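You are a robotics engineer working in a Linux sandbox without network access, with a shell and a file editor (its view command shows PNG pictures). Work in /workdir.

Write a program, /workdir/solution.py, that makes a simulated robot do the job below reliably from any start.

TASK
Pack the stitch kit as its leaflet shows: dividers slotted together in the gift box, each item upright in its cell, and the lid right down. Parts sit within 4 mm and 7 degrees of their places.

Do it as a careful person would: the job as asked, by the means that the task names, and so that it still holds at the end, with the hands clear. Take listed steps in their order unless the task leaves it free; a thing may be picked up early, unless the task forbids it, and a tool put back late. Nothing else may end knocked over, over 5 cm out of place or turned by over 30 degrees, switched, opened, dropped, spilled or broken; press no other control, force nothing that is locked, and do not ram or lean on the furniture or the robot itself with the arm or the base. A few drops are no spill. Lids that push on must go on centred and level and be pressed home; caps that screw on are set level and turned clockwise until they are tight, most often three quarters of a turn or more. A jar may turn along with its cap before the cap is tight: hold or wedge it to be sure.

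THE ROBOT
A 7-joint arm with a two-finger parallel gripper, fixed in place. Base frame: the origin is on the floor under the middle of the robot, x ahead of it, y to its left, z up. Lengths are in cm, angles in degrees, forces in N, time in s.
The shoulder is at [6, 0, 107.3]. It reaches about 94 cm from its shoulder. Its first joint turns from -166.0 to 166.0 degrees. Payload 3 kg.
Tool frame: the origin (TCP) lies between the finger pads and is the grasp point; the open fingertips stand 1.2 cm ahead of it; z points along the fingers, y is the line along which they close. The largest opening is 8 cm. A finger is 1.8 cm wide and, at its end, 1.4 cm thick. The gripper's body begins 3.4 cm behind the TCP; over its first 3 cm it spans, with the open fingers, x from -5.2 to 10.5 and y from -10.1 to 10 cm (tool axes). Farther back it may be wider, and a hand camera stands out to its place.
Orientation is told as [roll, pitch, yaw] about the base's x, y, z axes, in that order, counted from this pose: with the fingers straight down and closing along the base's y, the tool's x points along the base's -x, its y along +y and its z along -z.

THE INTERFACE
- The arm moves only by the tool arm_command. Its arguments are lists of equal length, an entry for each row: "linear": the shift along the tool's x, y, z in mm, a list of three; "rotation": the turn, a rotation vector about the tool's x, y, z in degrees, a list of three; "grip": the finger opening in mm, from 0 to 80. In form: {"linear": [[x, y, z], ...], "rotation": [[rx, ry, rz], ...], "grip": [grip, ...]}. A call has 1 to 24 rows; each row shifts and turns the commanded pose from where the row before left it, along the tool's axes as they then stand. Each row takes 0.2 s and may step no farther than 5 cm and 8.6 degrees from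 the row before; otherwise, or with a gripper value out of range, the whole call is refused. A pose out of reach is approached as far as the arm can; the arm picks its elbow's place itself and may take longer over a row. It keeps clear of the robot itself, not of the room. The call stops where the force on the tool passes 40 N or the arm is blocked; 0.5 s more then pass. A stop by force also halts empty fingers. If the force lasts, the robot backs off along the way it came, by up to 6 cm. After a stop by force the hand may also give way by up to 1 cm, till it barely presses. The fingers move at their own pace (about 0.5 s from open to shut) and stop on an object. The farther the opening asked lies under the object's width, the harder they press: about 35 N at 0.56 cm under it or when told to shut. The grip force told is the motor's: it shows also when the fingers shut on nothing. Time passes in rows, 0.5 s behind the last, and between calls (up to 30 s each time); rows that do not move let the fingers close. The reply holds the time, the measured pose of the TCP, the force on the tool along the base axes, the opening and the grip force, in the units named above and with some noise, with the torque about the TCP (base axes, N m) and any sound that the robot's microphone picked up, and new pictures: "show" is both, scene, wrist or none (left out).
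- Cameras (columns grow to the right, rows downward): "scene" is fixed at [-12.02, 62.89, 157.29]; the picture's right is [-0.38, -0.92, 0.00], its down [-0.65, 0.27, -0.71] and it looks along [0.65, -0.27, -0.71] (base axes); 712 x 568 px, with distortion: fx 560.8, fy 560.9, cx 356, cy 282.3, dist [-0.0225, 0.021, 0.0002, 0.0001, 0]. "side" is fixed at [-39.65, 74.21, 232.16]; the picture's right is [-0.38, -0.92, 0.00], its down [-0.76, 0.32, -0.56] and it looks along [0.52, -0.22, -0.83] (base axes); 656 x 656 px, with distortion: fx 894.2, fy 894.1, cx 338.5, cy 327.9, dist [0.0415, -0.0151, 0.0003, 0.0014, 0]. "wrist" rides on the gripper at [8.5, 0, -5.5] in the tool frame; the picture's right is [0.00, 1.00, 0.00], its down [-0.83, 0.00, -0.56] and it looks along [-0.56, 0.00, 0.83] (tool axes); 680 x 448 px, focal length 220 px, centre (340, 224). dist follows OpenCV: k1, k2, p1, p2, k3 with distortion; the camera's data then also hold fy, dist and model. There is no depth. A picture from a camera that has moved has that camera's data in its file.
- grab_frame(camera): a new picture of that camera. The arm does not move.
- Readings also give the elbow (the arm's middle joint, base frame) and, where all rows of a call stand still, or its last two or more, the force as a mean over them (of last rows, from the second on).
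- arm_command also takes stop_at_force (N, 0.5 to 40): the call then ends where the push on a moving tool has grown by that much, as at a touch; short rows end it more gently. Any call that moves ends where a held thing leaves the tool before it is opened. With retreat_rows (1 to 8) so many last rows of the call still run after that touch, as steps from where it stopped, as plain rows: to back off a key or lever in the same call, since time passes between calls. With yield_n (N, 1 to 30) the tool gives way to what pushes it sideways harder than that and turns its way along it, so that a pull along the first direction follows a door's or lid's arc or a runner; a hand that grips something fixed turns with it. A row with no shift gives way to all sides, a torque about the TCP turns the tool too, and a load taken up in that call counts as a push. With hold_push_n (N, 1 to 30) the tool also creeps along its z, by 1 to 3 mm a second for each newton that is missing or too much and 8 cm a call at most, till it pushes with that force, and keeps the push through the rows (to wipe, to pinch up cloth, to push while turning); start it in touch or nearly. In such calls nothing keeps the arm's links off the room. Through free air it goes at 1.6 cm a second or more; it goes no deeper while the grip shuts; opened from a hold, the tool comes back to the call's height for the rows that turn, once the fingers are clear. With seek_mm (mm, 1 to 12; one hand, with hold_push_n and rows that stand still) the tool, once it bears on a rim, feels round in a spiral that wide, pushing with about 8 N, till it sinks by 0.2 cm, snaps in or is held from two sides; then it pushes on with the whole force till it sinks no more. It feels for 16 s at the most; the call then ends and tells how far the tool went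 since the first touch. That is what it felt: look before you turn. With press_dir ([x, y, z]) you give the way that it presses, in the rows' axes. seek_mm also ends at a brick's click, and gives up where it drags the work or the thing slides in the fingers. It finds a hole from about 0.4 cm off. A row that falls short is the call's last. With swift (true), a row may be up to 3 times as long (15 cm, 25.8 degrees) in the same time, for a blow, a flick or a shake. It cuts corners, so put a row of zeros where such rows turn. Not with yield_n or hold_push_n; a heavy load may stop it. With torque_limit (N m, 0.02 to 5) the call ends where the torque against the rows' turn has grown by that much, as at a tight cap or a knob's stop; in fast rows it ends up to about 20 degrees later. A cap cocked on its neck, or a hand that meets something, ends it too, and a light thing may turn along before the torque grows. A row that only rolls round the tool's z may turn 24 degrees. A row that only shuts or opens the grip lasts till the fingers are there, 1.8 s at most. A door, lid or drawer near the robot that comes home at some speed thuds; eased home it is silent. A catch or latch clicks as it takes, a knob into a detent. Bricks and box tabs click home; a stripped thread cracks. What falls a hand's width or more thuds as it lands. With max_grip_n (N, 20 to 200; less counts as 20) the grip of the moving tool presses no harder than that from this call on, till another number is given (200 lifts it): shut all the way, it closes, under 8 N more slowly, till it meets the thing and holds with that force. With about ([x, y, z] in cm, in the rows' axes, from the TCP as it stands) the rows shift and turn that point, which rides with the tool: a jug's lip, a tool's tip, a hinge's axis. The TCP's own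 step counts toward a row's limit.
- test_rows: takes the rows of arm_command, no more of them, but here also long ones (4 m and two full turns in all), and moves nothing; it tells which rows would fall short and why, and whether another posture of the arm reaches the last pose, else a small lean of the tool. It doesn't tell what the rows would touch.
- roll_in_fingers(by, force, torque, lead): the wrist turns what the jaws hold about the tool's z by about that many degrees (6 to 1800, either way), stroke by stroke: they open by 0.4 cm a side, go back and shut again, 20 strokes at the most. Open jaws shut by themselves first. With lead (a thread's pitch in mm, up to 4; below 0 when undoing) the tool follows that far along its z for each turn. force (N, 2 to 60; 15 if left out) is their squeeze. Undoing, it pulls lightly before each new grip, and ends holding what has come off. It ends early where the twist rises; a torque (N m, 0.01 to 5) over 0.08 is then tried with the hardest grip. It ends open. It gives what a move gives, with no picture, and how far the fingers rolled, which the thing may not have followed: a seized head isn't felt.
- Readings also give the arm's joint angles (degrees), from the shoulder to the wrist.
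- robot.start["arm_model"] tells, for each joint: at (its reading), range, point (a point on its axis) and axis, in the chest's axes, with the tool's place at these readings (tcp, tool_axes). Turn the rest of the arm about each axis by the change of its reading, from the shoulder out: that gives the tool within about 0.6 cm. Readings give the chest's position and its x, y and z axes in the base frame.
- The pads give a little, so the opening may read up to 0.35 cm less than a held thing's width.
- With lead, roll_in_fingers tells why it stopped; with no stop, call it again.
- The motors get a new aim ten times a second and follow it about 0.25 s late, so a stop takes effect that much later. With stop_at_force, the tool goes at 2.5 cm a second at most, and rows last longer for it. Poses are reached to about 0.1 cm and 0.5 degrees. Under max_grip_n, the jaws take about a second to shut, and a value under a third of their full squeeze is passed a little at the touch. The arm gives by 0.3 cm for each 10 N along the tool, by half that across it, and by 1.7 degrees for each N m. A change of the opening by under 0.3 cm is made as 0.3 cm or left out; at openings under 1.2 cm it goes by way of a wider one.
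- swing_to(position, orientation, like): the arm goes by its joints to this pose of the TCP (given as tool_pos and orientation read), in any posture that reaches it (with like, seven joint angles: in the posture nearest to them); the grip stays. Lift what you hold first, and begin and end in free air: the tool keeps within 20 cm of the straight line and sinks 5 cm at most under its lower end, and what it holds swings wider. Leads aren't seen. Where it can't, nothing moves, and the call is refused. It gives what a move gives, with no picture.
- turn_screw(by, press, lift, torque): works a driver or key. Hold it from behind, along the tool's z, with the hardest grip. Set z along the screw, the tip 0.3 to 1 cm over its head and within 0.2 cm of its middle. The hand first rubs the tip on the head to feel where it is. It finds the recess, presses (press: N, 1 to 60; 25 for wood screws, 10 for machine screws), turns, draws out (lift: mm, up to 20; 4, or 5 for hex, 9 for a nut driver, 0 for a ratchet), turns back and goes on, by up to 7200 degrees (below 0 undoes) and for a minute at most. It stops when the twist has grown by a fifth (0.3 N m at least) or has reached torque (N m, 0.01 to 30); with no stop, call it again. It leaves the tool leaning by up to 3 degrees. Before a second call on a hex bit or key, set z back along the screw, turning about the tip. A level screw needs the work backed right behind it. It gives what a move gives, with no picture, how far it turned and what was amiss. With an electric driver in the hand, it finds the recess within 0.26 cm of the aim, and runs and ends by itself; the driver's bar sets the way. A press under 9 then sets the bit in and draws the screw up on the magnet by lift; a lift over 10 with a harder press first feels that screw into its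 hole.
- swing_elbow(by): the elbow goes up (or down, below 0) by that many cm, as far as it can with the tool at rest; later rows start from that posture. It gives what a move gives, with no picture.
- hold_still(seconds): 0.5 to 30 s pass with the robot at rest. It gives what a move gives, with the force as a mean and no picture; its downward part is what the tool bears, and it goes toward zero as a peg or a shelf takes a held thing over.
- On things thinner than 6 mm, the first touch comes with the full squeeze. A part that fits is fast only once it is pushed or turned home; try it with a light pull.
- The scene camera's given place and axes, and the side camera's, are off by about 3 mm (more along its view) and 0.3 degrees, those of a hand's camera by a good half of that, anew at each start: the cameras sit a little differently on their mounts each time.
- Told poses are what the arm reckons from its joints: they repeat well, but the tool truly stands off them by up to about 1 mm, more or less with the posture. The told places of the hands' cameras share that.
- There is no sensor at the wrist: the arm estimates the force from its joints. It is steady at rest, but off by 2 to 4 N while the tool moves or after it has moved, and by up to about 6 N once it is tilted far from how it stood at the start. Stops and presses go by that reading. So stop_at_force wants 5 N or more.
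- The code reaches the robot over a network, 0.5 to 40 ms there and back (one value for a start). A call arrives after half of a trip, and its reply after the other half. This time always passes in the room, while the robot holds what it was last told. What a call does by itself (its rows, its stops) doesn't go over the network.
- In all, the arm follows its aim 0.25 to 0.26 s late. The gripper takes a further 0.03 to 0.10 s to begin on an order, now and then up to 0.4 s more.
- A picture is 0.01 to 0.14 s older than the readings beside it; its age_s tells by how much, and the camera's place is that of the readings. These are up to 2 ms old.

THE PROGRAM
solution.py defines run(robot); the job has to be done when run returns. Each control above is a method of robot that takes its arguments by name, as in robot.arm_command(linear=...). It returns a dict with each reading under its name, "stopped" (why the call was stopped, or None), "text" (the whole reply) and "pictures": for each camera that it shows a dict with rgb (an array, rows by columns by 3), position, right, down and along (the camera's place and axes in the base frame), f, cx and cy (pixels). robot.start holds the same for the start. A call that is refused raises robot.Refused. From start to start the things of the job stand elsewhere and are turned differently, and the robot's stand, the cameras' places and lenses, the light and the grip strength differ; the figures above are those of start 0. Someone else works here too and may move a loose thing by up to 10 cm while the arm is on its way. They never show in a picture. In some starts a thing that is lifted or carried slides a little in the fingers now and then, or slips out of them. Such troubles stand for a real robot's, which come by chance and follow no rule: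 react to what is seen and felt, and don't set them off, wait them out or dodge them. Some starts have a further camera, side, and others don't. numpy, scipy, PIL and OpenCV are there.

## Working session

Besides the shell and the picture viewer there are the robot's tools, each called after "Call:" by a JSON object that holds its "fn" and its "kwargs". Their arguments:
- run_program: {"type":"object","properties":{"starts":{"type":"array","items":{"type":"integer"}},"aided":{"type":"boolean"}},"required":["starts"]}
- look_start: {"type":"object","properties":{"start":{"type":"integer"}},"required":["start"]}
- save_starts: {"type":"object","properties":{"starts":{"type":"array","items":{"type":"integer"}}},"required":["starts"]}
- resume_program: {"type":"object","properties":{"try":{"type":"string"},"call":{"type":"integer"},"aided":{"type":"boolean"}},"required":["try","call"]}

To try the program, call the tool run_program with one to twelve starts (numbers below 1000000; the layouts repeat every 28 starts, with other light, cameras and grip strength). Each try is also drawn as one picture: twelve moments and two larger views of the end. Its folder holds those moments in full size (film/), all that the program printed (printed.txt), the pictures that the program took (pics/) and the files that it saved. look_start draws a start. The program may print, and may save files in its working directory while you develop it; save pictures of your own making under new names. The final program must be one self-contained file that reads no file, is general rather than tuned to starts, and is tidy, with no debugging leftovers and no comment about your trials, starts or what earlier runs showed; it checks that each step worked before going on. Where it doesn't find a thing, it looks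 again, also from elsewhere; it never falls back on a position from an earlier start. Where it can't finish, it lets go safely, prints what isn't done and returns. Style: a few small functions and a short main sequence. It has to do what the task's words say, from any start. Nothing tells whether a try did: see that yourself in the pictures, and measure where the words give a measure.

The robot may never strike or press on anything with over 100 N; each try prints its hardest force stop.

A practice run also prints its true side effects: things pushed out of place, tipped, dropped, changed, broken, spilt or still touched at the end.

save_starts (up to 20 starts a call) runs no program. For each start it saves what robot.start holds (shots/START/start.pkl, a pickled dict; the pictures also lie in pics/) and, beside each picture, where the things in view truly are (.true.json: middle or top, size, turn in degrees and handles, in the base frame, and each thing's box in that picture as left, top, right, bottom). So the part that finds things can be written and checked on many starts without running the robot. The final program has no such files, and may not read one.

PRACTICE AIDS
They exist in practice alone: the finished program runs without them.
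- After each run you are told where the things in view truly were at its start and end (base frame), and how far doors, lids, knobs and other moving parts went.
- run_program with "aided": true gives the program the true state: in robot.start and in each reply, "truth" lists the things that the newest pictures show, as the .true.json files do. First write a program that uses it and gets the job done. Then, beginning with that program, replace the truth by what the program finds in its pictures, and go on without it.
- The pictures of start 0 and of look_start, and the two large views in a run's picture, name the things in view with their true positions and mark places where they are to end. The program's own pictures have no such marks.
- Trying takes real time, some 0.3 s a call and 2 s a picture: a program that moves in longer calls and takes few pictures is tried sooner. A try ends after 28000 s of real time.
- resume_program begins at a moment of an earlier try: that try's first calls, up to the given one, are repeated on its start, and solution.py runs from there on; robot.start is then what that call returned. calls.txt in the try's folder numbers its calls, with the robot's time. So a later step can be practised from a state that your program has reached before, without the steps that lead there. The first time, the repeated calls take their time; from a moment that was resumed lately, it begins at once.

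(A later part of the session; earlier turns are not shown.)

```bash
cd /workdir && cat src/10_geom.py src/20_parts.py src/30_view.py
```

```text
"""Pack the stitch kit: dividers into the gift box, each item into its cell, then the lid.

Lengths are in cm and angles in degrees. A pose is a 4 x 4 matrix in the base frame.
Things are found by their colours and measured by fitting their edges in the wrist camera.
"""
import copy
import itertools
from typing import NamedTuple

import cv2
import numpy as np
from numpy.linalg import inv, norm
from scipy.spatial.transform import Rotation

X, Y, Z = np.eye(3)
SHOULDER = np.array([6.0, 0.0, 107.3])


# ---------------------------------------------------------------- geometry

def shift(x=0.0, y=0.0, z=0.0):
    pose = np.eye(4)
    pose[:3, 3] = x, y, z
    return pose


def turn(axis, angle=1.0):
    """A turn about the origin by the rotation vector axis * angle."""
    pose = np.eye(4)
    pose[:3, :3] = Rotation.from_rotvec(np.multiply(axis, angle), degrees=True).as_matrix()
    return pose


def spot(pose):
    return pose[..., :3, 3]


def apply(pose, points):
    return points @ np.swapaxes(pose[..., :3, :3], -1, -2) + pose[..., None, :3, 3]


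def local(pose, point):
    """A point of the base frame in the frame of the pose."""
    return (point - spot(pose)) @ pose[:3, :3]


def unit(vector):
    return vector / (norm(vector, axis=-1, keepdims=True) + 1e-12)


def heading(vector):
    return np.degrees(np.arctan2(vector[1], vector[0]))


def angle_between(a, b):
    return np.degrees(np.arccos(np.clip(unit(a) @ unit(b), -1, 1)))


def swing(a, b):
    """The shortest turn that takes direction a to direction b."""
    axis = np.cross(a, b)
    return turn(unit(axis) if norm(axis) > 1e-9 else X, angle_between(a, b))


def rotation_vector(pose):
    return Rotation.from_matrix(pose[:3, :3]).as_rotvec(degrees=True)


def corners(x, y, z):
    return np.array(list(itertools.product(x, y, z)), float)


def span(low, high, spacing):
    return np.linspace(low, high, int(np.ceil((high - low) / spacing)) + 1)


def tilt_of(pose):
    return angle_between(pose[:3, 2], Z)


def levelling(pose):
    """The roll about its own x axis that brings a pose's y axis level and its z axis up."""
    return turn(X, heading((pose[2, 2], -pose[2, 1])))


def placed(points, turns):
    """Each of the turns at each of the points."""
    poses = np.tile(turns, (len(points), 1, 1, 1))
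    poses[..., :3, 3] += points[:, None]
    return poses.reshape(-1, 4, 4)


def solid_distance(points, half):
    """Signed distance to a block with three half sizes, or to a cylinder with radius and half height."""
    if len(half) == 2:
        points = np.stack([norm(points[..., :2], axis=-1), points[..., 2]], axis=-1)
    beyond = np.abs(points) - half
    return norm(np.maximum(beyond, 0), axis=-1) + np.minimum(beyond.max(-1), 0)


def yaws(step, stop=180):
    return np.array([turn(Z, yaw) for yaw in range(0, stop, step)])


# ---------------------------------------------------------------- the parts and their shapes

GREENER, REDDER, BRIGHTER, ANY = np.array([(-1, 1, 0), (1, 0, -1), (0.25, 0.25, 0.25), (0, 0, 0)])
SIDES = [(k, side * (X, Y)[k], (Y, X)[k]) for k in (0, 1) for side in (-1, 1)]


def line(start, end, tint=ANY, outward=Z, spacing=0.4):
    """Samples of an edge: rows of point, direction, the tint that ends there, and the side towards which it ends."""
    start, end = np.array(start, float), np.array(end, float)
    count = max(3, int(norm(end - start) / spacing))
    points = start + np.outer((np.arange(count) + 0.5) / count, end - start)
    return np.stack(np.broadcast_arrays(points, unit(end - start), tint, outward), axis=1)


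def side_of(half, k, out, along, height=0):
    """The ends of one of the SIDES of a rectangle."""
    middle, run = half[k] * out + height * Z, half[1 - k] * along
    return middle - run, middle + run


def patch(points, normal=Z):
    """Samples of a surface: rows of point and normal. One without a normal shows from all sides."""
    return np.stack(np.broadcast_arrays(points, normal), axis=1)


def border(half, height, spacing, facing=0):
    """Surface samples round a rectangle that face up (0), outward (1) or inward (-1)."""
    return np.concatenate([patch(line(*side_of(half, k, out, along, height), spacing=spacing)[:, 0],
                                 facing * out if facing else Z) for k, out, along in SIDES])


class Part:
    """A thing at a pose.

    skin: pairs of colour and surface samples; solids: pairs of offset and half sizes;
    alike and similar: the turns that leave it looking the same, and almost so; lying: its tilt when it has fallen over.
    """
    name, pose, colour, skin, solids, alike, similar, lying = "", None, "", [], [], yaws(180, 360), [], 90

    def distance(self, points):
        return np.min([solid_distance(local(self.pose @ offset, points), half) for offset, half in self.solids], axis=0)

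    def overlaps(self, poses, other):
        """For each of some poses, whether the part would be where another of its kind is."""
        return norm(spot(poses - other.pose), axis=-1) < 1.2

    def crest(self, _way):
        """The point at which the fingertips press on the part to draw it along."""
        return np.array([*spot(self.pose)[:2], apply(self.pose, self.hulls()[0])[:, 2].max()])

    def body(self):
        """Points all through the part."""
        hull = self.hulls()[0]
        points = apply(self.pose, corners(*(span(low, high, 0.5) for low, high in zip(hull.min(0), hull.max(0)))))
        return points[self.distance(points) < 0.1]

    def hulls(self):
        """Points round each of the solids, in the part's own frame."""
        return [apply(offset, corners(*np.outer(half, (-1, 1)))) for offset, half in self.solids]


class Pads(Part):
    """The black finger pads in the tool frame; the wrist camera is calibrated on them."""

    def __init__(self, opening):
        self.half = opening / 2

    def edges(self, _eye):
        back, front, top, tip = -0.82, 0.89, -0.65, 0.83
        runs = [((back, 0.25, top), (back, 0.8, top)), ((front, 0.3, tip), (front, 0.75, tip)),
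                ((-0.65, 0.79, top), (0.65, 0.79, top)), ((front, 0.915, -0.5), (front, 0.905, 0.7))]
        return np.concatenate([line(*((np.array(run) + self.half * Y) * (1, s, 1)), spacing=0.1)
                               for run in runs for s in (-1, 1)])


class Mat(Part):
    """The work mat, with the origin in the middle of its top, and the table under it."""
    name, half, thickness = "mat", np.array([40.0, 17.0]), 0.9
    skin = [("not wood", np.vstack([border(half - 0.3, 0, 3), border(half - 1.2, 0, 3)])),
            ("wood", np.vstack([border(half + 1, -thickness, 3), border(half + 1.6, -thickness, 3)]))]
    solids = [(shift(z=-5), (*half, 5)), (shift(z=-5 - thickness), (200, 200, 5))]

    def edges(self, eye):
        return np.concatenate([line(*side_of(self.half, k, out, along, -self.thickness * (eye @ out > self.half[k])),
                                    GREENER, out, 0.7) for k, out, along in SIDES])

    def inset(self, points):
        """How far inside its edge the points lie."""
        return (self.half - np.abs(local(self.pose, points)[..., :2])).min(-1)

    def sides(self):
        """Left, right, front and back: a frame in the middle of the edge, with y inward, and half its length."""
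        return [(self.pose @ shift(*self.half[k] * out) @ turn(Z, heading(out) + 90), self.half[1 - k]) for k, out, _ in SIDES]


class Leaflet(Part):
    """Origin in the middle of its foot; it leans back towards y."""
    name, lean = "leaflet", turn(X, -29)
    pictures = corners((-16, -14, -11, -4, -2, 2, 4, 8.5, 11, 16, 19), [0], (3.3, 6.6))
    margins = np.vstack([corners(span(-20, 20, 4), [0], [0.5]), corners((-20.5, -19, -7.5, 20.7), [0], (2, 5, 8))])
    skin = [("teal", patch(apply(lean, pictures), -lean[:3, 1])), ("white", patch(apply(lean, margins), -lean[:3, 1])),
            ("wood", patch(corners(span(-20, 20, 4), [-0.8], [0])))]
    solids = [(lean @ shift(0, 4, 12), (22, 4.7, 19.5))]


class Box(Part):
    """Origin in the middle of the rim; x runs along it and y away from the wall with the sticker."""
    name, outer, inner, height, depth = "gift box", (10.9, 5.65), (10.6, 5.35), 4.6, 4.2
    skin = [("teal", np.vstack([border(outer, -0.7, 2, 1), border(outer, -3.5, 2, 1), border(inner, -0.7, 2, -1)])),
            ("not teal", np.vstack([patch(corners(span(-7, 7, 2), (-2, 0, 2), [-3])), border((12, 6.8), -0.5, 3)]))]
    solids = [(shift(-10.75, 0, -2.3), (0.15, 5.65, 2.3)), (shift(10.75, 0, -2.3), (0.15, 5.65, 2.3)),
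              (shift(0, -5.5, -2.3), (10.9, 0.15, 2.3)), (shift(0, 5.5, -2.3), (10.9, 0.15, 2.3))]

    def edges(self, eye):
        edges = []
        for k, out, along in SIDES:
            inner, outer = (side_of(half, k, out, along) for half in (self.inner, self.outer))
            if eye @ out > self.outer[k] + 1:
                edges += [line(*inner, spacing=0.6), line(*outer, BRIGHTER, out - Z, 0.6)]
            elif eye @ out > self.inner[k] + 0.15:
                edges.append(line(*inner, GREENER, Z - out))
            else:
                edges += [line(*outer, GREENER + 0.3 * BRIGHTER, Z + out, 0.6), line(*inner, BRIGHTER, -out - Z, 0.6)]
        return np.concatenate(edges)


class Lid(Part):
    """Origin in the middle of its top, under the knot of the bow."""
    name, outer, height, thickness, seat = "lid", (11.35, 6.1), 1.9, 2.16, shift(z=0.28)
    skin = [("teal", patch(corners((-10.5, -7, -2.5, 2.5, 7, 10.5), (-5.3, -2.8, 2.8, 5.3), [0]))),
            ("ribbon", patch(corners((-10.5, -9, -7.5, 7.5, 9, 10.5), [0], [0]))),
            ("ribbon", patch(corners([0], (-5.3, -4.5, -3.7, 3.7, 4.5, 5.3), [0])))]
    solids = [(shift(z=-0.95), (*outer, 0.95)), (shift(z=0.85), (4.5, 1.1, 0.85))]

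    def crest(self, _way):
        return min(apply(self.pose, corners((-8.5, 8.5), (-3.7, 3.7), [0])), key=lambda point: norm(point - SHOULDER))

    def edges(self, eye):
        edges = []
        for k, out, along in SIDES:
            if eye @ out < self.outer[k]:
                edges.append(line(*side_of(self.outer, k, out, along), GREENER, out + Z))
            end = self.outer[k] * out
            edges += [line(0.5 * end + 0.8 * side, end + 0.8 * side, GREENER, -side, 0.25) for side in (-along, along)]
        return np.concatenate(edges)


class Divider(Part):
    """Origin in its middle, x along it; slots are open at the top (mouth 1) or the bottom (-1)."""
    thickness, similar = 0.3, [turn(X, 180)]

    def __init__(self, name, half_length, slots, mouth, seat):
        self.name, self.half_length, self.seat = name, half_length, shift(z=1.5 - Box.depth) @ seat
        notch = [(-0.35, 1.5), (-0.19, 1.2), (-0.19, 0), (0.19, 0), (0.19, 1.2), (0.35, 1.5)]
        slotted = [(-half_length, 1.3), (0.15 - half_length, 1.5), *((s + x, z) for s in slots for x, z in notch),
                   (half_length - 0.15, 1.5), (half_length, 1.3)]
        self.outline = np.insert(mouth * np.array([*slotted, (half_length, -1.5), (-half_length, -1.5)]), 1, 0, axis=1)
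        self.solids = [(np.eye(4), (half_length, 0.15, 1.5))]
        self.skin = []
        for end in (-1, 1):
            along, beyond = end * span(0.5, half_length - 0.3, 0.8), end * (half_length + np.array([0.5, 0.8, 1.1]))
            faces = [patch(corners(along, [0.15 * side], (-0.5, 0.8)), side * Y) for side in (-1, 1)]
            self.skin += [("brown", np.vstack(faces)), ("not brown", patch(corners(beyond, [0], (0.5, 1.4)), 0 * Z))]

    def crest(self, way):
        return spot(self.pose @ shift(z=1.5 * np.round(1.5 * self.pose[2, 2]).clip(-1, 1))) + 0.15 * Z + unit(way)

    def edges(self, eye):
        starts, ends = self.outline, np.roll(self.outline, -1, 0)
        normals = unit(np.cross(ends - starts, Y))
        facing = ((eye - starts) * normals).sum(1) > 0
        edges = []
        for i, (start, end) in enumerate(zip(starts, ends)):
            tint = REDDER + min(normals[i, 2], 0) * BRIGHTER
            edges += [line(start + s * 0.15 * Y, end + s * 0.15 * Y, tint, normals[i] + s * Y)
                      for s in (-1, 1) if (s * eye[1] > 0.15) != facing[i]]
            if facing[i] != facing[i - 1]:
                edges.append(line(start - 0.1 * Y, start + 0.1 * Y, REDDER, normals[i] + normals[i - 1]))
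        return np.concatenate(edges)


class Ridge(Part):
    """The top edge and the corners of a divider, which show how one in the fingers is pitched."""

    def __init__(self, divider):
        self.half = divider.half_length

    def edges(self, eye):
        edges = [line((-self.half, y, 1.5), (self.half, y, 1.5), REDDER, Z + np.sign(y) * Y, 0.2) for y in (-0.15, 0.15)]
        for end in (-1, 1):
            for z, tint in ((1.5, ANY), (-1.5, REDDER)) if end * eye[0] > self.half else [(1.5, REDDER)]:
                edges.append(line((end * self.half, -0.1, z), (end * self.half, 0.1, z), tint, end * X + z * Z, 0.025))
        return np.concatenate(edges)


class Stand(Part):
    """The blocks between which a divider stands at first; it has the pose of that divider."""
    name = "stand"

    def __init__(self, divider):
        self.pose = divider.pose
        self.solids = [(shift(side * (divider.half_length - 1.65), 0, -1), (0.95, 1.15, 0.5)) for side in (-1, 1)]


class Item(Part):
    """A round item about its z axis: a profile of (radius, height) from top to bottom, and its bands' colours."""

    def __init__(self, name, profile, colours, cell, raised=0.0):
        self.name, self.profile, self.colours = name, np.array(profile, float), colours
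        self.radius, self.half_height = self.profile.max(0)
        self.thickness, self.solids = 2 * self.radius, [(np.eye(4), (self.radius, self.half_height))]
        self.seat = shift(4.3 * cell[0], 2.75 * cell[1], self.half_height + raised - Box.depth)
        self.normals = unit(np.diff(self.profile, axis=0)[:, ::-1] * (-1, 1))
        self.lying = 90 + np.degrees(np.arcsin(self.normals[-2, 1])).clip(0)
        self.alike = np.array([turn(X, flip) for flip in ((0, 180) if colours[0] == colours[-1] == "black" else [0])])
        bands = {}
        for upper, lower, normal, colour in zip(self.profile, self.profile[1:], self.normals, colours):
            count = int(norm(lower - upper) / 0.9 + 0.6)
            for share in (np.arange(count) + 0.5) / max(count, 1):
                radius, height = upper + share * (lower - upper)
                points, radial = self.ring(radius, height, int(4 + 6 * radius))
                bands.setdefault(colour, []).append(patch(points, normal[0] * radial + normal[1] * Z))
        self.skin = [(colour, np.concatenate(rings)) for colour, rings in bands.items()]
        self.colour = next(colour for colour in bands if colour != "pale")
        if self.colour == "steel":    # it mirrors its surroundings, so it shows by its rim alone
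            rim, middle = (patch(self.ring(radius, self.half_height, 16)[0]) for radius in (self.radius, 0.8))
            self.skin += [("edge", rim), ("not edge", middle), ("not yellow", middle)]
< truncated lines 332-358 >
...norm(eye[:2]) + 1e-9)
            if abs(cosine) < 1 and upper[1] - lower[1] > 0.4:
                for side in (-1, 1):
                    angle = np.arctan2(eye[1], eye[0]) + side * np.arccos(cosine)
                    radial = np.array([np.cos(angle), np.sin(angle), 0])
                    edges.append(line(*(r * radial + z * Z for r, z in (upper, lower)), spacing=0.25))
        return np.concatenate(edges)


def spool(colour, cell):
    top = [(0, 1.9), (0.28, 1.9), (0.95, 1.9), (1.39, 1.9), (1.39, 1.62)]
    end = ["black", colour, "not " + colour, "not " + colour]
    return Item(colour + " spool", top + [(r, -z) for r, z in top[::-1]], end + [colour] + end[::-1], cell)


def kit_dividers():
    return [Divider("long divider", 10.5, (-6.45, -2.15, 2.15, 6.45), 1, np.eye(4)),
            *(Divider("short divider", 5.25, [0], -1, shift(x) @ turn(Z, 90)) for x in (-2.15, 2.15, -6.45, 6.45))]


def kit_items():
    """The items in the leaflet's order. A cell is (column, row): the row by the sticker is -1, the other 1."""
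    tin = [(1.65, 0.83), (1.65, -0.85), (0, -0.85)]
    return [*(spool(colour, (2 - i, 1)) for i, colour in enumerate(("purple", "blue", "green", "yellow", "red"))),
            Item("pin tin", [(0, 0.85), *tin], ["steel"] * 3, (-1, -1)),
            Item("tape measure", [(0, 0.85), (0.71, 0.85), (1.72, 0.82), (1.72, -0.82), (0, -0.85)],
                 ["pale", "orange", "orange", "orange"], (1, -1)),
            Item("thimble", [(0, 1.1), (0.5, 1.1), (0.78, 0.6), (0.92, -1.1), (0, -1.1)], ["brass"] * 4, (0, -1)),
            Item("bead pot", [(0, 1.85), (1.5, 1.85), (1.5, 1.0), (1.45, -1.85), (0, -1.85)],
                 ["pale", "pale", "pink", "pink"], (-2, -1)),
            spool("black", (2, -1)),
            Item("white tin", [(0, 0.85), (1.17, 0.85), *tin], ["yellow", "pale", "pale", "pale"], (-1, -1), 1.7)]


# ---------------------------------------------------------------- pictures: colours and edges

# hue, its tolerance, least and most saturation, least and most brightness
COLOURS = {"red": (0, 5, 0.65, 1, 0.15, 1), "orange": (26, 12, 0.48, 1, 0.35, 1), "brown": (33, 9, 0.5, 1, 0.15, 1),
           "wood": (26, 12, 0.16, 0.45, 0.4, 1), "brass": (44, 14, 0.4, 1, 0.12, 1),
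           "yellow": (50, 12, 0.45, 1, 0.3, 1), "green": (116, 16, 0.27, 1, 0.12, 1),
           "teal": (168, 32, 0.14, 0.55, 0.12, 1), "blue": (223, 10, 0.45, 1, 0.12, 1),
           "purple": (278, 20, 0.33, 1, 0.12, 1), "pink": (330, 21, 0.3, 0.72, 0.25, 1),
           "black": (0, 180, 0, 1, 0, 0.25), "white": (0, 180, 0, 0.15, 0.75, 1),
           "pale": (0, 180, 0, 0.2, 0.35, 1), "steel": (0, 180, 0, 0.35, 0, 1), "ribbon": (324, 30, 0.2, 0.8, 0.25, 1),
           "lit brown": (51, 14, 0.29, 1, 0.75, 1)}


class View:
    """One picture with the place of its camera. free tells for each pixel how far the sight is unobstructed."""

    def __init__(self, picture, camera=None, gains=None):
        self.rgb = np.asarray(picture["rgb"], np.float32)
        self.camera = told_camera(picture) if camera is None else camera
        self.eye = spot(self.camera)
        self.focal = np.array([picture["f"], picture.get("fy", picture["f"])])
        self.centre = np.array([picture["cx"], picture["cy"]]) - 0.5
        self.radial = picture.get("dist", (0, 0))[:2]
        self.free = np.zeros(self.rgb.shape[:2], np.float32)
        self.free[2:-2, 2:-2] = 300
        self.balance(grey_gains(self.palest()) if gains is None else gains)

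    def project(self, points):
        ahead = local(self.camera, points)
        flat = ahead[..., :2] / np.maximum(ahead[..., 2:], 0.01)
        if any(self.radial):
            square = np.minimum((flat ** 2).sum(-1, keepdims=True), 1)
            flat = flat * (1 + square * (self.radial[0] + square * self.radial[1]))
        return flat * self.focal + self.centre

    def shows(self, points):
        """The pixels of some points, and whether the points are in plain sight."""
        pixels = self.project(points)
        return pixels, sample(self.free, pixels) > norm(points - self.eye, axis=-1) + 0.1

    def covered(self, points, margin):
        """The rows and columns of the pixels that a convex thing covers."""
        mask, points = np.zeros(self.free.shape, np.uint8), points[local(self.camera, points)[:, 2] > 0.1]
        if len(points):
            hull = cv2.convexHull(np.clip(self.project(points), -5000, 5000).round().astype(np.int32))
            cv2.polylines(cv2.fillConvexPoly(mask, hull, 1), [hull], True, 1, 2 * margin)
        return np.nonzero(mask)

    def without(self, parts, wholly=False):
        """The same picture, with what lies on or behind some parts left out; wholly, also what lies before them."""
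        view = copy.copy(self)
        view.free = self.free.copy()
        for part in parts:
            for (offset, half), hull in zip(part.solids, part.hulls()):
                rows, columns = self.covered(apply(part.pose, hull), 1)
                camera, half = inv(part.pose @ offset) @ self.camera, np.array([half[0], *half][-3:])
                rays = np.insert((np.column_stack([columns, rows]) - self.centre) / self.focal, 2, 1, axis=1)
                rays = unit(rays @ camera[:3, :3].T) + 1e-9
                entry = ((-half * np.sign(rays) - spot(camera)) / rays).max(1)
                farthest = norm(apply(part.pose, hull) - self.eye, axis=1).max()
                free = 0 if wholly else np.minimum(entry, farthest)
                view.free[rows, columns] = np.minimum(view.free[rows, columns], free)
        return view

    def balance(self, gains):
        balanced = np.minimum(cv2.GaussianBlur(self.rgb, (3, 3), 0.6) * np.float32(gains) / 255, 1)
        self.hsv, self.maps = cv2.split(cv2.cvtColor(balanced, cv2.COLOR_RGB2HSV)), {}
        self.glare = np.clip(10 * np.sort(balanced)[..., 1] - 9, 0, 1)

    def palest(self):
        """The colours of the palest pixels that are not overexposed."""
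        colours = self.rgb[self.rgb.max(2) < 250]
        return colours[colours.min(1) >= np.percentile(colours.min(1), 90)]

    def colours_at(self, points):
        pixels, seen = self.shows(points)
        return sample(self.rgb, pixels)[seen]

    def colour(self, name):
        """For each pixel, how well it has a colour, from 0 to 1; allows for colours paling in full light."""
        if name.startswith("not "):
            return 1 - self.colour(name[4:])
        if name == "edge" and name not in self.maps:
            slopes = [cv2.Sobel(self.hsv[2] ** 0.5, -1, *order) for order in ((1, 0), (0, 1))]
            self.maps[name] = cv2.GaussianBlur(np.clip(6 * np.hypot(*slopes) - 0.4, 0, 1), (3, 3), 0)
        if name not in self.maps:
            (hue, saturation, value), (middle, tolerance, *limits) = self.hsv, COLOURS[name]
            unpaled = saturation * (1 + 1.5 * self.glare) + (name == "brown") * 0.5 * np.maximum(value - 0.7, 0)
            misses = [(np.abs((hue - middle + 180) % 360 - 180) - tolerance) / 80,
                      limits[0] - unpaled, saturation - limits[1], limits[2] - value, value - limits[3]]
            self.maps[name] = np.clip(1 - 10 * np.max(misses, axis=0), self.colour("lit brown") if name == "brown" else 0, 1)
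        return self.maps[name]


def grey_gains(colours):
    """The gains for red, green and blue that make most of these colours grey."""
    typical = np.median(colours, axis=0)
    return np.clip(typical.max() / typical, 1, 1.5)


def told_camera(picture):
    camera = shift(*picture["position"])
    axes = np.transpose([picture["right"], picture["down"], picture["along"]])
    camera[:3, :3] = Rotation.from_matrix(axes).as_matrix()
    return camera


def sample(image, pixels):
    """Bilinear values of an image at pixel places; zero outside it."""
    flat = np.clip(pixels, -9, 9999).reshape(-1, 1, 2).astype(np.float32)
    parts = [cv2.remap(image, flat[i:i + 30000], None, cv2.INTER_LINEAR) for i in range(0, len(flat), 30000)]
    return np.concatenate(parts or [[]]).reshape(pixels.shape[:-1] + image.shape[2:])


def coloured(views, colour, points):
    """Those of the points at or beside which a colour shows in most of the pictures that see them, the surest first."""
    votes = 0
    for view in views:
        pixels, seen = view.shows(points)
        votes = votes + seen * (sample(cv2.dilate(view.colour(colour), np.ones((7, 7))), pixels) - 0.45)
    return points[np.argsort(-votes)[:(votes > 0).sum()]]


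def likeness(views, part, poses):
    """How well the pictures' colours bear out each of the poses, from 0 to 1."""
    if len(poses) > 2000:
        return np.concatenate([likeness(views, part, some) for some in np.array_split(poses, 2)])
    shares = []
    for colour, skin in part.skin:
        points, normals = apply(poses, skin[:, 0]), skin[:, 1] @ np.swapaxes(poses[:, :3, :3], 1, 2)
        weight, match = 0.2, 0.14
        for view in views:
            pixels, seen = view.shows(points)
            facing = np.maximum((unit(view.eye - points) * normals).sum(-1) - 0.1, 0) + (norm(skin[:, 1], axis=1) == 0)
            doubt = 0.15 * facing.sum(1) / len(views)
            weight = weight + (facing * seen).sum(1) + doubt
            match = match + (facing * seen * sample(view.colour(colour), pixels)).sum(1) + 0.25 * doubt
        shares.append(match / weight)
    return np.prod([np.ones(len(poses)), *shares], axis=0) ** (1 / max(len(shares), 1))


def climb(views, part, poses, slack):
    """For each of the poses, that of the best likeness nearby; slack is as for fit."""
    random = np.random.default_rng(0)
    for scale in (1, 0.7, 0.5, 0.3, 0.2):
        steps = np.vstack([np.zeros(6), random.normal(size=(40, 6)) * slack * scale])
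        moves = np.tile(np.eye(4), (len(steps), 1, 1))
        moves[:, :3, 3], moves[:, :3, :3] = steps[:, :3], Rotation.from_rotvec(steps[:, 3:], degrees=True).as_matrix()
        scores = likeness(views, part, (poses[:, None] @ moves).reshape(-1, 4, 4)).reshape(len(poses), len(moves))
        poses = poses @ moves[scores.argmax(1)]
    return poses


def likeliest(views, part, poses, count):
    """The few poses that have the best likeness and are not all alike."""
    scores, chosen = likeness(views, part, poses), []
    while len(chosen) < count and scores.max(initial=0) > 0.3:
        chosen.append(scores.argmax())
        difference = np.abs(poses - poses[chosen[-1]])
        scores[(spot(difference).max(1) < 1) & (difference[:, :3, 2].max(1) < 0.6)] = 0
    return poses[chosen]


def match_edges(view, pose, edges, radius):
    """For each edge sample: the offset to the picture's edge, its weight, and whether it is in view.

    The last result holds the offset's derivatives by a shift and a turn in the part's own axes.
    """
    def at(points):
        return view.project(apply(pose, points))

    points, directions, tints, outward = edges.swapaxes(0, 1)
    pixels, seen = view.shows(apply(pose, points))
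    along = unit(at(points + 0.01 * directions) - pixels)
    across = along[:, ::-1] * [-1, 1]
    steps = np.arange(-radius - 1, radius + 1.01, 0.25)
    ray = pixels[:, None] + steps[:, None] * across[:, None]
    profile = sum(sample(view.rgb, ray + k * along[:, None]) for k in (-1, 0, 1)) / 3
    rise, steps = profile[:, 8:] - profile[:, :-8], steps[4:-4]
    side, tinted = np.sign(((at(points + 0.01 * outward) - pixels) * across).sum(1))[:, None], tints.any(1)
    strength = np.where(tinted[:, None], np.maximum(-side * (rise * tints[:, None]).sum(2), 0), norm(rise, axis=2))
    inner = strength[:, 1:-1]
    peaks = np.where((inner >= strength[:, :-2]) & (inner >= strength[:, 2:]), inner, 0)
    best = np.argmax(np.sqrt(peaks) * np.exp(-0.5 * (steps[1:-1] / radius) ** 2), axis=1)
    peak = peaks[np.arange(len(best)), best]
    crest = np.maximum(strength - 0.7 * peak[:, None], 0) * (np.abs(steps - steps[best + 1, None]) < 1.6)
    offset = crest @ steps / (crest.sum(1) + 1e-9)
    slope = np.transpose([((at(points + 0.001 * axis) - pixels) * across).sum(1) / 0.001 for axis in np.eye(3)])
    weight = np.minimum(peak / np.where(tinted, 16, 28), 1) ** 2 * seen
    return offset, weight, seen, np.hstack([slope, np.radians(np.cross(points, slope))])


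def fit(views, part, pose, slack, radii=(6, 4, 3, 2, 2)):
    """Refine a pose till the part's edges lie on the pictures'.

    slack tells how far it may plausibly shift and turn along its own axes.
    Returns a score, which is the share of the edges that were found times the likeness, and the pose.
    """
    stiffness, moved = 1 / (np.square(slack) + 1e-6), np.zeros(6)
    edges = [part.edges(local(pose, view.eye)) for view in views]
    for radius in radii:
        found = [match_edges(view, pose, some, radius) for view, some in zip(views, edges)]
        offset, weight, seen, slope = (np.concatenate(column) for column in zip(*found))
        step = np.zeros(6)
        for scale in (1.0, 0.5, 0.3, 0.3):
            trust = slope.T * weight / (1 + ((offset - slope @ step) / (scale * radius)) ** 2)
            step = np.linalg.solve(trust @ slope + np.diag(stiffness), trust @ offset - stiffness * moved)
        moved += step
        pose = pose @ shift(*step[:3]) @ turn(step[3:])
    agreement = weight * np.exp(-0.5 * (offset - slope @ step) ** 2)
    share = agreement.sum() / max(seen.sum(), 0.5 * len(seen) / len(views))
    return share * likeness(views, part, pose[None])[0], pose


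def best(results, edge=1.0):
    """The best of some pairs of score and pose; the others must beat the first by a factor."""
    first, *others = results
    other = max(others, key=lambda result: result[0], default=first)
    return other if other[0] > edge * first[0] else first


def refit(views, part, pose, slack):
    """The fit from the pose, or a clearly better one from beside it."""
    nudges = [shift(*way * axis) for axis, free in zip(np.eye(3), slack) if free > 0.3 for way in (-0.8, -0.3, 0.3, 0.8)]
    nudges += [turn(Z, yaw) for yaw in (-5, 5) if slack[5] > 2]
    score, pose = best((fit(views, part, pose @ nudge, slack) for nudge in [np.eye(4), *nudges]), 1.06)
    return best([(score, pose), *(fit(views, part, pose @ flip, slack) for flip in part.similar if slack[4] > 2)])


def search(views, part, poses, slack, others=(), tries=4):
    """The best score and pose that can be reached from some rough poses, without taking the place of some others."""
    def vacant(poses):
        return ~np.any([np.zeros(poses.shape[:-2]), *(part.overlaps(poses, other) for other in others)], axis=0)

    poses = climb(views, part, likeliest(views, part, poses[vacant(poses)], 3 * tries), slack)
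    fits = [fit(views, part, pose, slack) for pose in likeliest(views, part, poses[vacant(poses)], tries)]
    score, pose = best([(0.0, None), *(result for result in fits if vacant(result[1]))])
    return refit(views, part, pose, slack) if score > 0.15 else (score, pose)
```

```bash
cd /workdir && sed -n 225,262p src/20_parts.py; cat src/40_bench.py src/50_arm.py
```

```text
        self.skin = [(colour, np.concatenate(rings)) for colour, rings in bands.items()]
        self.colour = next(colour for colour in bands if colour != "pale")
        if self.colour == "steel":    # it mirrors its surroundings, so it shows by its rim alone
            rim, middle = (patch(self.ring(radius, self.half_height, 16)[0]) for radius in (self.radius, 0.8))
            self.skin += [("edge", rim), ("not edge", middle), ("not yellow", middle)]

    @staticmethod
    def ring(radius, height, count):
        angles = np.arange(count) * 2 * np.pi / count
        radial = np.transpose([np.cos(angles), np.sin(angles), 0 * angles])
        return radius * radial + height * Z, radial

    def overlaps(self, poses, other):
        return other.distance(spot(poses)) < min(self.radius, self.half_height) - 0.45

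    def hulls(self):
        return [np.concatenate([self.ring(radius, height, 12)[0] for radius, height in self.profile[1:-1]])]

    def resting(self, tilt):
        """The pose in which it touches the ground at the origin's height when tilted about y."""
        lean = turn(Y, tilt)
        return shift(z=-apply(lean, self.hulls()[0])[:, 2].min()) @ lean

    def edges(self, eye):
        edges = []
        for i in range(1, len(self.colours)):
            points, radial = self.ring(*self.profile[i], int(8 + 20 * self.profile[i, 0]))
            above, below = (((eye - points) * (r * radial + z * Z)).sum(1) > 0 for r, z in self.normals[i - 1:i + 1])
            shown = above | below if self.colours[i - 1] != self.colours[i] else above != below
            edges.append(np.stack([points, np.cross(Z, radial), 0 * points, radial], axis=1)[shown])
        for upper, lower, (r, z) in zip(self.profile, self.profile[1:], self.normals):
            cosine = (r * upper[0] + z * (upper[1] - eye[2])) / (r * norm(eye[:2]) + 1e-9)
            if abs(cosine) < 1 and upper[1] - lower[1] > 0.4:
                for side in (-1, 1):
                    angle = np.arctan2(eye[1], eye[0]) + side * np.arccos(cosine)
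                    radial = np.array([np.cos(angle), np.sin(angle), 0])
                    edges.append(line(*(r * radial + z * Z for r, z in (upper, lower)), spacing=0.25))
        return np.concatenate(edges)


# ---------------------------------------------------------------- where the things are

FOUND, SURE = 0.27, 0.5    # the scores from which a thing counts as seen, and as surely seen
# how far a pose may be off, along and about a part's own axes
ON_GROUND = np.array([0.5, 0.5, 0.02, 0, 0, 2.5])
UPRIGHT = np.array([0.4, 0.4, 0.02, 0, 0, 0])
LYING = np.array([0.05, 0.4, 0.4, 12, 0, 0])
FLAT = np.array([0.4, 0.03, 0.4, 0, 4, 0])
ASKEW = np.array([0.4, 0.4, 0.4, 8, 8, 4])


class Unfinished(Exception):
    """A step of the job cannot be done."""


class Bench:
    """The things on the table, as last seen."""

    def __init__(self):
        self.box, self.lid, self.mat, self.leaflet = Box(), Lid(), Mat(), Leaflet()
        self.dividers, self.items = kit_dividers(), kit_items()
        self.parts = [self.lid, *self.dividers, *self.items]
        self.stands, self.packed = [], []

    def things(self, *but):
        things = [self.mat, self.leaflet, self.box, *self.stands, *self.parts]
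        return [thing for thing in things if thing.pose is not None and thing not in but]

    def clearance(self, points, *but):
        """The distance of each point from the nearest thing."""
        return np.min([thing.distance(points) for thing in self.things(*but)], axis=0)

    def seat(self, part):
        return self.box.pose @ part.seat

    def update(self, part, pose):
        """Take a part to be at a pose, or at one that is alike and nearer to how it was.

        A spool first seen lying has toppled off the mat, top first. What is packed goes along with the box.
        """
        before = part.pose
        if before is None:
            before = min((side for side, _ in self.mat.sides()), key=lambda side: local(side, spot(pose))[1]) @ turn(X, 90)
        poses, axis = pose @ part.alike, 2 if isinstance(part, Item) else 0
        part.pose = poses[np.argmax(poses[:, :3, axis] @ before[:3, axis] + 2 * poses[:, 2, 2])]
        if isinstance(part, Item):
            yaw = heading(part.pose[:3, 2] + 1e-4 * self.box.pose[:3, 1])
            part.pose = shift(*spot(pose)) @ turn(Z, yaw) @ turn(Y, tilt_of(part.pose))
        for inside in self.packed if part is self.box else ():
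            inside.pose = part.pose @ inv(before) @ inside.pose

    def in_box(self, points, margin=0):
        return (np.abs(local(self.box.pose, points)[..., :2]) - margin < Box.outer).all(-1)

    def ground(self, points):
        """The points, brought down to the table, the mat or the floor of the box."""
        height = self.mat.pose[2, 3] - Mat.thickness * (self.mat.inset(points) < 0)
        return np.column_stack([points[:, :2], np.where(self.in_box(points), self.box.pose[2, 3] - Box.depth, height)])

    def grid(self, spacing, margin=0):
        """Points on the ground over the mat and a margin round it."""
        return self.ground(apply(self.mat.pose, corners(*(span(-h - margin, h + margin, spacing) for h in self.mat.half), [0])))

    def spot_box(self, views, around, reach, heights):
        """Search round a point for the box, before the height of the table is known."""
        across = span(-reach, reach, 2.5)
        points = around + corners(across, across, heights)
        points = points[(norm(points - SHOULDER, axis=1) < 95) & (points[:, 0] > -20)]
        score, pose = search(views, self.box, placed(points, yaws(15)), (1, 1, 1, 0, 0, 5))
        if score > FOUND:
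            self.box.pose = pose if pose[:3, 1] @ (spot(pose) - SHOULDER) > 0 else pose @ turn(Z, 180)
        return score > FOUND

    def spot_furniture(self, views):
        """Find the mat under the box, and the leaflet behind it."""
        slants = np.array([turn(Z, yaw) for yaw in range(-30, 31, 5)])
        poses = self.box.pose @ placed(corners(span(-12, 12, 1.5), span(-12, 12, 1.5), [-Box.height]), slants[2:-2])
        score, self.mat.pose = search(views, self.mat, poses, (0.6, 0.6, 0, 0, 0, 1.2))
        note("mat", score)
        if score < 0.15:
            raise Unfinished("the mat cannot be seen")
        poses = self.mat.pose @ placed(corners(span(-30, 30, 1.5), span(17, 38, 1), [-Mat.thickness]), slants)
        poses = poses[[likeness(views, self.leaflet, poses).argmax()]]
        self.leaflet.pose = climb(views, self.leaflet, poses, (1, 0.7, 0, 0, 0, 3))[0]

    def rough_poses(self, views, part):
        """The ways in which a part may rest, the commonest first: poses at which its colour shows, and their slack."""
        square, level = turn(Z, heading(self.mat.pose[:3, 0])), self.mat.pose[2, 3]

        def showing(colour, points, height, turns):
            return placed(coloured(views, colour, points + height * Z)[:40000 // len(turns)], square @ turns)

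        if part is self.box:
            yield placed(self.grid(1.5, -2) * (1, 1, 0) + (level + Box.height) * Z, square @ yaws(12)), 1.6 * ON_GROUND
        elif part is self.lid:
            for height, tilt in ((0, 0), (-0.1, 0), (4, 0), (2.5, 25), (2, 10)):
                turns = yaws(10, 360 if tilt else 180) @ turn(X, tilt)
                yield (showing("ribbon", self.grid(1, 4) * (1, 1, 0), level + Lid.height + height, turns),
                       ASKEW if height else ON_GROUND)
        elif isinstance(part, Divider):
            yield showing("brown", self.grid(0.5), 1.5, yaws(15)), ON_GROUND
            yield showing("brown", self.grid(1, 6), 0.15, yaws(15) @ turn(X, 90)), FLAT
            turns = np.vstack([yaws(15) @ turn(Y, pitch) @ turn(X, roll) for pitch in (-22, 0, 22) for roll in (-45, 0, 45, 90)])
            yield showing("brown", np.vstack([self.grid(1.2, 4) + height * Z for height in range(6)]), 0.5, turns), ASKEW
        else:
            band = dict(part.skin)[part.colour][:, 0, 2].mean()
            yield showing(part.colour, self.grid(0.5, 9), part.half_height + band, shift(z=-band)[None]), UPRIGHT
            lying = turn(Y, part.lying)
            yield showing(part.colour, self.grid(0.7, 9), part.resting(part.lying)[2, 3], yaws(30, 360) @ lying), LYING
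            leaning = turn(Z, -90) @ part.resting(28)[None]
            yield np.vstack([side @ placed(corners(span(-half, half, 0.5), (-0.4, -0.9), [-Mat.thickness]), leaning)
                             for side, half in self.mat.sides()]), ASKEW
            in_box = self.grid(0.8)[self.in_box(self.grid(0.8))]
            for height, tilt in ((2.8, 30), (4.4, 10), (4.4, 90)):
                yield showing(part.colour, in_box, height, yaws(45, 360) @ turn(Y, tilt)), ASKEW

    def find(self, views, part, tries=4):
        """Search for a part in all the ways in which it may rest, round its last place if it has one.

        Returns the score and the pose.
        """
        found, others = (0.0, None), [other for other in self.things(part) if type(other) is type(part)]
        views = self.apart(views, part)
        if isinstance(part, Divider):
            views = [view.without(others, wholly=True) for view in views]
        for poses, slack in self.rough_poses(views, part):
            odds = 0.85 if slack is ASKEW else 1
            if found[0] > 0.7 * odds:
                break
            near = poses if part.pose is None else poses[norm(spot(poses - part.pose), axis=1) < 16]
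            score, pose = search(views, part, near, slack, others, tries)
            found = best([found, (odds * score, pose)])
        return found

    def slack(self, part):
        """In which ways a part's pose can be off, as it rests."""
        sunk = apply(part.pose, part.hulls()[0])[:, 2].min() - self.ground(spot(part.pose)[None])[0, 2]
        if part is self.box or abs(sunk) < 0.25 and tilt_of(part.pose) < 0.5:
            return UPRIGHT if isinstance(part, Item) else ON_GROUND
        if abs(sunk) < 0.25 and abs(tilt_of(part.pose) - part.lying) < 0.5:
            return LYING if isinstance(part, Item) else FLAT
        return ASKEW

    def apart(self, views, part):
        """The pictures without the other things; the walls of the box stay as the background of a divider in it."""
        walled = isinstance(part, Divider) and part.pose is not None and self.in_box(spot(part.pose))
        others = self.things(part, self.mat, self.box if walled else None)
        if part is self.box:
            others = [other for other in others if other is self.lid]
        return [view.without(others) for view in views]

    def confirm(self, views, part):
        """The score and the pose of a part near where it was."""
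        return refit(self.apart(views, part), part, part.pose, self.slack(part))

    def follow(self, views, part):
        """Measure a part again, where it was or wherever it has gone; returns whether it was seen."""
        score, pose = self.confirm(views, part)
        note("follow", part.name, score, pv(inv(part.pose) @ pose))
        if score < SURE or part is self.box or tilt_of(pose) > 0.5:
            score, pose = best([(score, pose), self.find(views, part)], 1.15)
            note("   then", score, pv(inv(part.pose) @ pose))
        seen = score > (FOUND if norm(spot(pose - part.pose)) < 3 else 1.4 * FOUND)
        if seen:
            self.update(part, pose)
        return seen

    def survey(self, views, parts):
        """Search for those of some parts that are not where they were; one that is not seen has no pose."""
        for part in parts:
            if part.pose is not None:
                score, pose = self.confirm(views, part)
                part.pose = pose if score > SURE else None
        for least, tries in ((SURE, 4), (FOUND, 16)):
            for part in sorted(parts, key=lambda part: part.colour == "steel"):
                score, pose = self.find(views, part, tries) if part.pose is None else (0, None)
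                if score > least:
                    note("found", part.name, score, local(self.box.pose, spot(pose)), tilt_of(pose))
                    self.update(part, pose)


# ---------------------------------------------------------------- the arm

DOWN = turn(Y, 180)
CAMERA_MOUNT = shift(8.5, 0, -5.5) @ turn(Y, -34.22) @ turn(Z, 90)
TIP = 1.2    # the fingertips stand this far ahead of the TCP
FINGER_HULLS = [corners((-0.9, 0.9), (0, 1.4), (-0.55, 1.0)),
                np.vstack([corners((-0.9, 0.9), (0.8, 1.4), [-0.55]), corners((-1.05, 1.05), (1.0, 2.65), [-2.3])]),
                corners((-1.05, 1.05), (0, 2.65), (-3.5, -2.3))]
PALM_HULL = corners((-2, 2), (-10.2, 10.2), (-5, -3.4))
FINGER = np.vstack([corners(span(-0.9, 0.9, 0.3), span(0, 1.4, 0.28), [TIP]),
                    *(corners(span(-x, x, 0.6), (y - 1.4, y), [z]) for x, y, z in (
                        (0.9, 1.4, 0.6), (0.9, 1.4, 0), (0.9, 1.4, -0.55), (0.95, 1.7, -1), (1, 2, -1.4),
                        (1, 2.3, -1.85), (1.05, 2.65, -2.3), (1.05, 2.65, -3)))])
# the rest of the hand as balls: x, y, z and radius
BALLS = np.vstack([np.insert(points, 3, radius, axis=1) for points, radius in (
    (corners((-1.2, 1.2), span(-9.4, 9.4, 1.2), [-4.4]), 1.1), (corners([0], span(-7.5, 7.5, 2.5), [-7.5]), 3.2),
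    (corners((-4.6, -3), span(-3, 3, 1.5), [-4.7]), 0.8), (corners((6, 8, 9.8), (-1.6, 0, 1.6), [-4.8]), 0.8),
    (corners([10], (-1, 1), [-6.5]), 1.5), (corners([0], [0], span(-27, -11, 4)), 5.8))])
WRIST_RADIUS = 7
EASY_REACH, FULL_REACH = 70.7, 71.85    # from the shoulder to the wrist


def hand_points(opening):
    """The hand as balls in the tool frame: their middles and radii."""
    finger = FINGER + opening / 2 * Y
    return np.vstack([finger, finger * (1, -1, 1), BALLS[:, :3]]), np.concatenate([np.zeros(2 * len(finger)), BALLS[:, 3]])


def hand_pose(point, yaw, lean=(0, 0, 0)):
    """The tool pointing down with the camera looking along yaw, then leant by a rotation vector."""
    return shift(*point) @ turn(lean) @ turn(Z, yaw) @ DOWN


def yaw_and_lean(pose):
    """The inverse of hand_pose, with the yaw in the range over which the wrist turns."""
    lean = swing(-Z, pose[:3, 2])
    middle = heading(spot(pose) - SHOULDER) + 45
    yaw = heading((inv(lean) @ pose @ DOWN)[:3, 0])
    return (yaw - middle + 180) % 360 - 180 + middle, rotation_vector(lean)


def wrist_of(poses):
    """Where the wrist joint is: behind the tool, and beside its axis towards the shoulder."""
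    axis = poses[..., :3, 2]
    behind = spot(poses) - 20.7 * axis
    inward = SHOULDER - behind
    return behind + 8.8 * unit(inward - (inward * axis).sum(-1, keepdims=True) * axis)


def in_reach(poses, reach=EASY_REACH):
    """Whether the arm need not stretch too far, nor turn its last joint to the end."""
    axis, across = poses[..., :3, 2], poses[..., :3, 0]
    looking = across[..., 2:] * axis / (axis[..., 2:] - 1.001) - across
    twist = (heading(looking.T) - heading((wrist_of(poses) - SHOULDER).T) - 45 + 180) % 360 - 180
    return (norm(wrist_of(poses) - SHOULDER, axis=-1) < reach) & (np.abs(twist) < 138) & (axis[..., 2] < -0.4)


def path_between(start, goal, step):
    """Poses from start to goal, near enough to each other for one row each."""
    a, b = (np.hstack([spot(pose), *yaw_and_lean(pose)]) for pose in (start, goal))
    count = int(max(norm((b - a)[:3]) / step, (abs(b[3] - a[3]) + norm((b - a)[4:])) / 8.2)) + 1
    return [hand_pose(p[:3], p[3], p[4:]) for p in np.linspace(a, b, count + 1)[1:]]


def backed(hand, distance):
    """The hand drawn back upward, along its pads."""
    return shift(*distance * unit(Z - hand[2, 1] * hand[:3, 1])) @ hand


class Arm:
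    """Moves the tool to poses in the base frame and takes calibrated wrist pictures."""

    def __init__(self, robot):
        self.robot, self.grip, self.mount, self.gains = robot, 8.0, CAMERA_MOUNT, None
        self.read(robot.start)
        self.aim = self.pose
        self.bias = spot(self.pose - told_camera(robot.start["pictures"]["wrist"]) @ inv(CAMERA_MOUNT))

    def read(self, reply):
        self.reply, self.width = reply, reply["gripper_width"]
        self.pose = shift(*reply["tool_pos"])
        self.pose[:3, :3] = Rotation.from_euler("xyz", reply["orientation"], degrees=True).as_matrix() @ DOWN[:3, :3]

    def move(self, *goals, grip=None, step=4.5, rest=0, show="none", **options):
        """Go through the goals; returns whether the last was reached without a stop."""
        self.grip = self.grip if grip is None else float(np.clip(grip, 0, 8))
        poses = [self.aim]
        for goal in goals:
            poses += path_between(poses[-1], goal, step)
        rows = [inv(a) @ b for a, b in zip(poses, poses[1:])] + [np.eye(4)] * rest
        for first in range(0, len(rows), 24):
            chunk = rows[first:first + 24]
            self.read(self.robot.arm_command(
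                linear=[(10 * spot(row)).tolist() for row in chunk],
                rotation=[rotation_vector(row).tolist() for row in chunk], grip=[10 * self.grip] * len(chunk),
                show=show if first + 24 >= len(rows) else "none", **options))
            if self.reply["stopped"] or any(key.startswith("out of reach") for key in self.reply):
                self.aim = self.pose
                return False
        arrived = not rest or norm(spot(self.pose - poses[-1])) < 0.6
        note("ADRIFT" if not arrived else "", spot(self.pose - poses[-1])) if rest and norm(spot(self.pose - poses[-1])) > 0.35 else None
        self.aim = poses[-1] if arrived else self.pose
        return arrived

        self.move(grip=opening, rest=3)

    def trim(self, goal, step=1.0, **options):
        """Go to a goal nearby, making up for half of what the tool stands off its aim; the rest is passing friction."""
        off = inv(self.aim) @ self.pose
        self.aim = self.aim @ shift(*spot(off) / 2) @ turn(rotation_vector(off), 0.5)
        return self.move(goal, step=step, rest=2, **options)

    def touch(self, goal, force=8, heights=(0,), step=0.4):
        """Go slowly to some heights over a goal in turn and stop at a touch; returns how far the tool is above it."""
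        for height in heights:
            if not self.trim(shift(z=height) @ goal, step, stop_at_force=force):
                break
        return self.pose[2, 3] - goal[2, 3]

    def look(self, *goals, grip=None):
        """Go through the goals, come to rest and take a wrist picture."""
        self.move(*goals, grip=grip, rest=2, show="wrist")
        if "wrist" not in (self.reply.get("pictures") or {}):
            self.move(rest=1, show="wrist")
        picture = self.reply["pictures"]["wrist"]
        self.pose = shift(*self.bias) @ told_camera(picture) @ inv(CAMERA_MOUNT)
        view = View(picture, self.pose @ self.mount, self.gains)
        fingers = [(hull + self.width / 2 * Y) * (1, side, 1) for hull in FINGER_HULLS for side in (-1, 1)]
        for hull in [PALM_HULL, *fingers]:
            view.free[view.covered(apply(self.pose, hull), 4)] = 0
        return view

    def calibrate(self):
        """Find how the camera sits on the hand from where the open pads show; returns whether they showed well."""
        self.move(grip=8, rest=3, show="wrist")
        view = View(self.reply["pictures"]["wrist"], CAMERA_MOUNT)
        score, seen_at = fit([view], Pads(self.width), np.eye(4), (0.3, 0.3, 0.3, 0.1, 0.1, 0.15), (12, 9, 6, 4, 3, 2, 2))
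        note("calibrated", score, pv(seen_at))
        self.mount = inv(seen_at) @ CAMERA_MOUNT
        return score > 0.85
```

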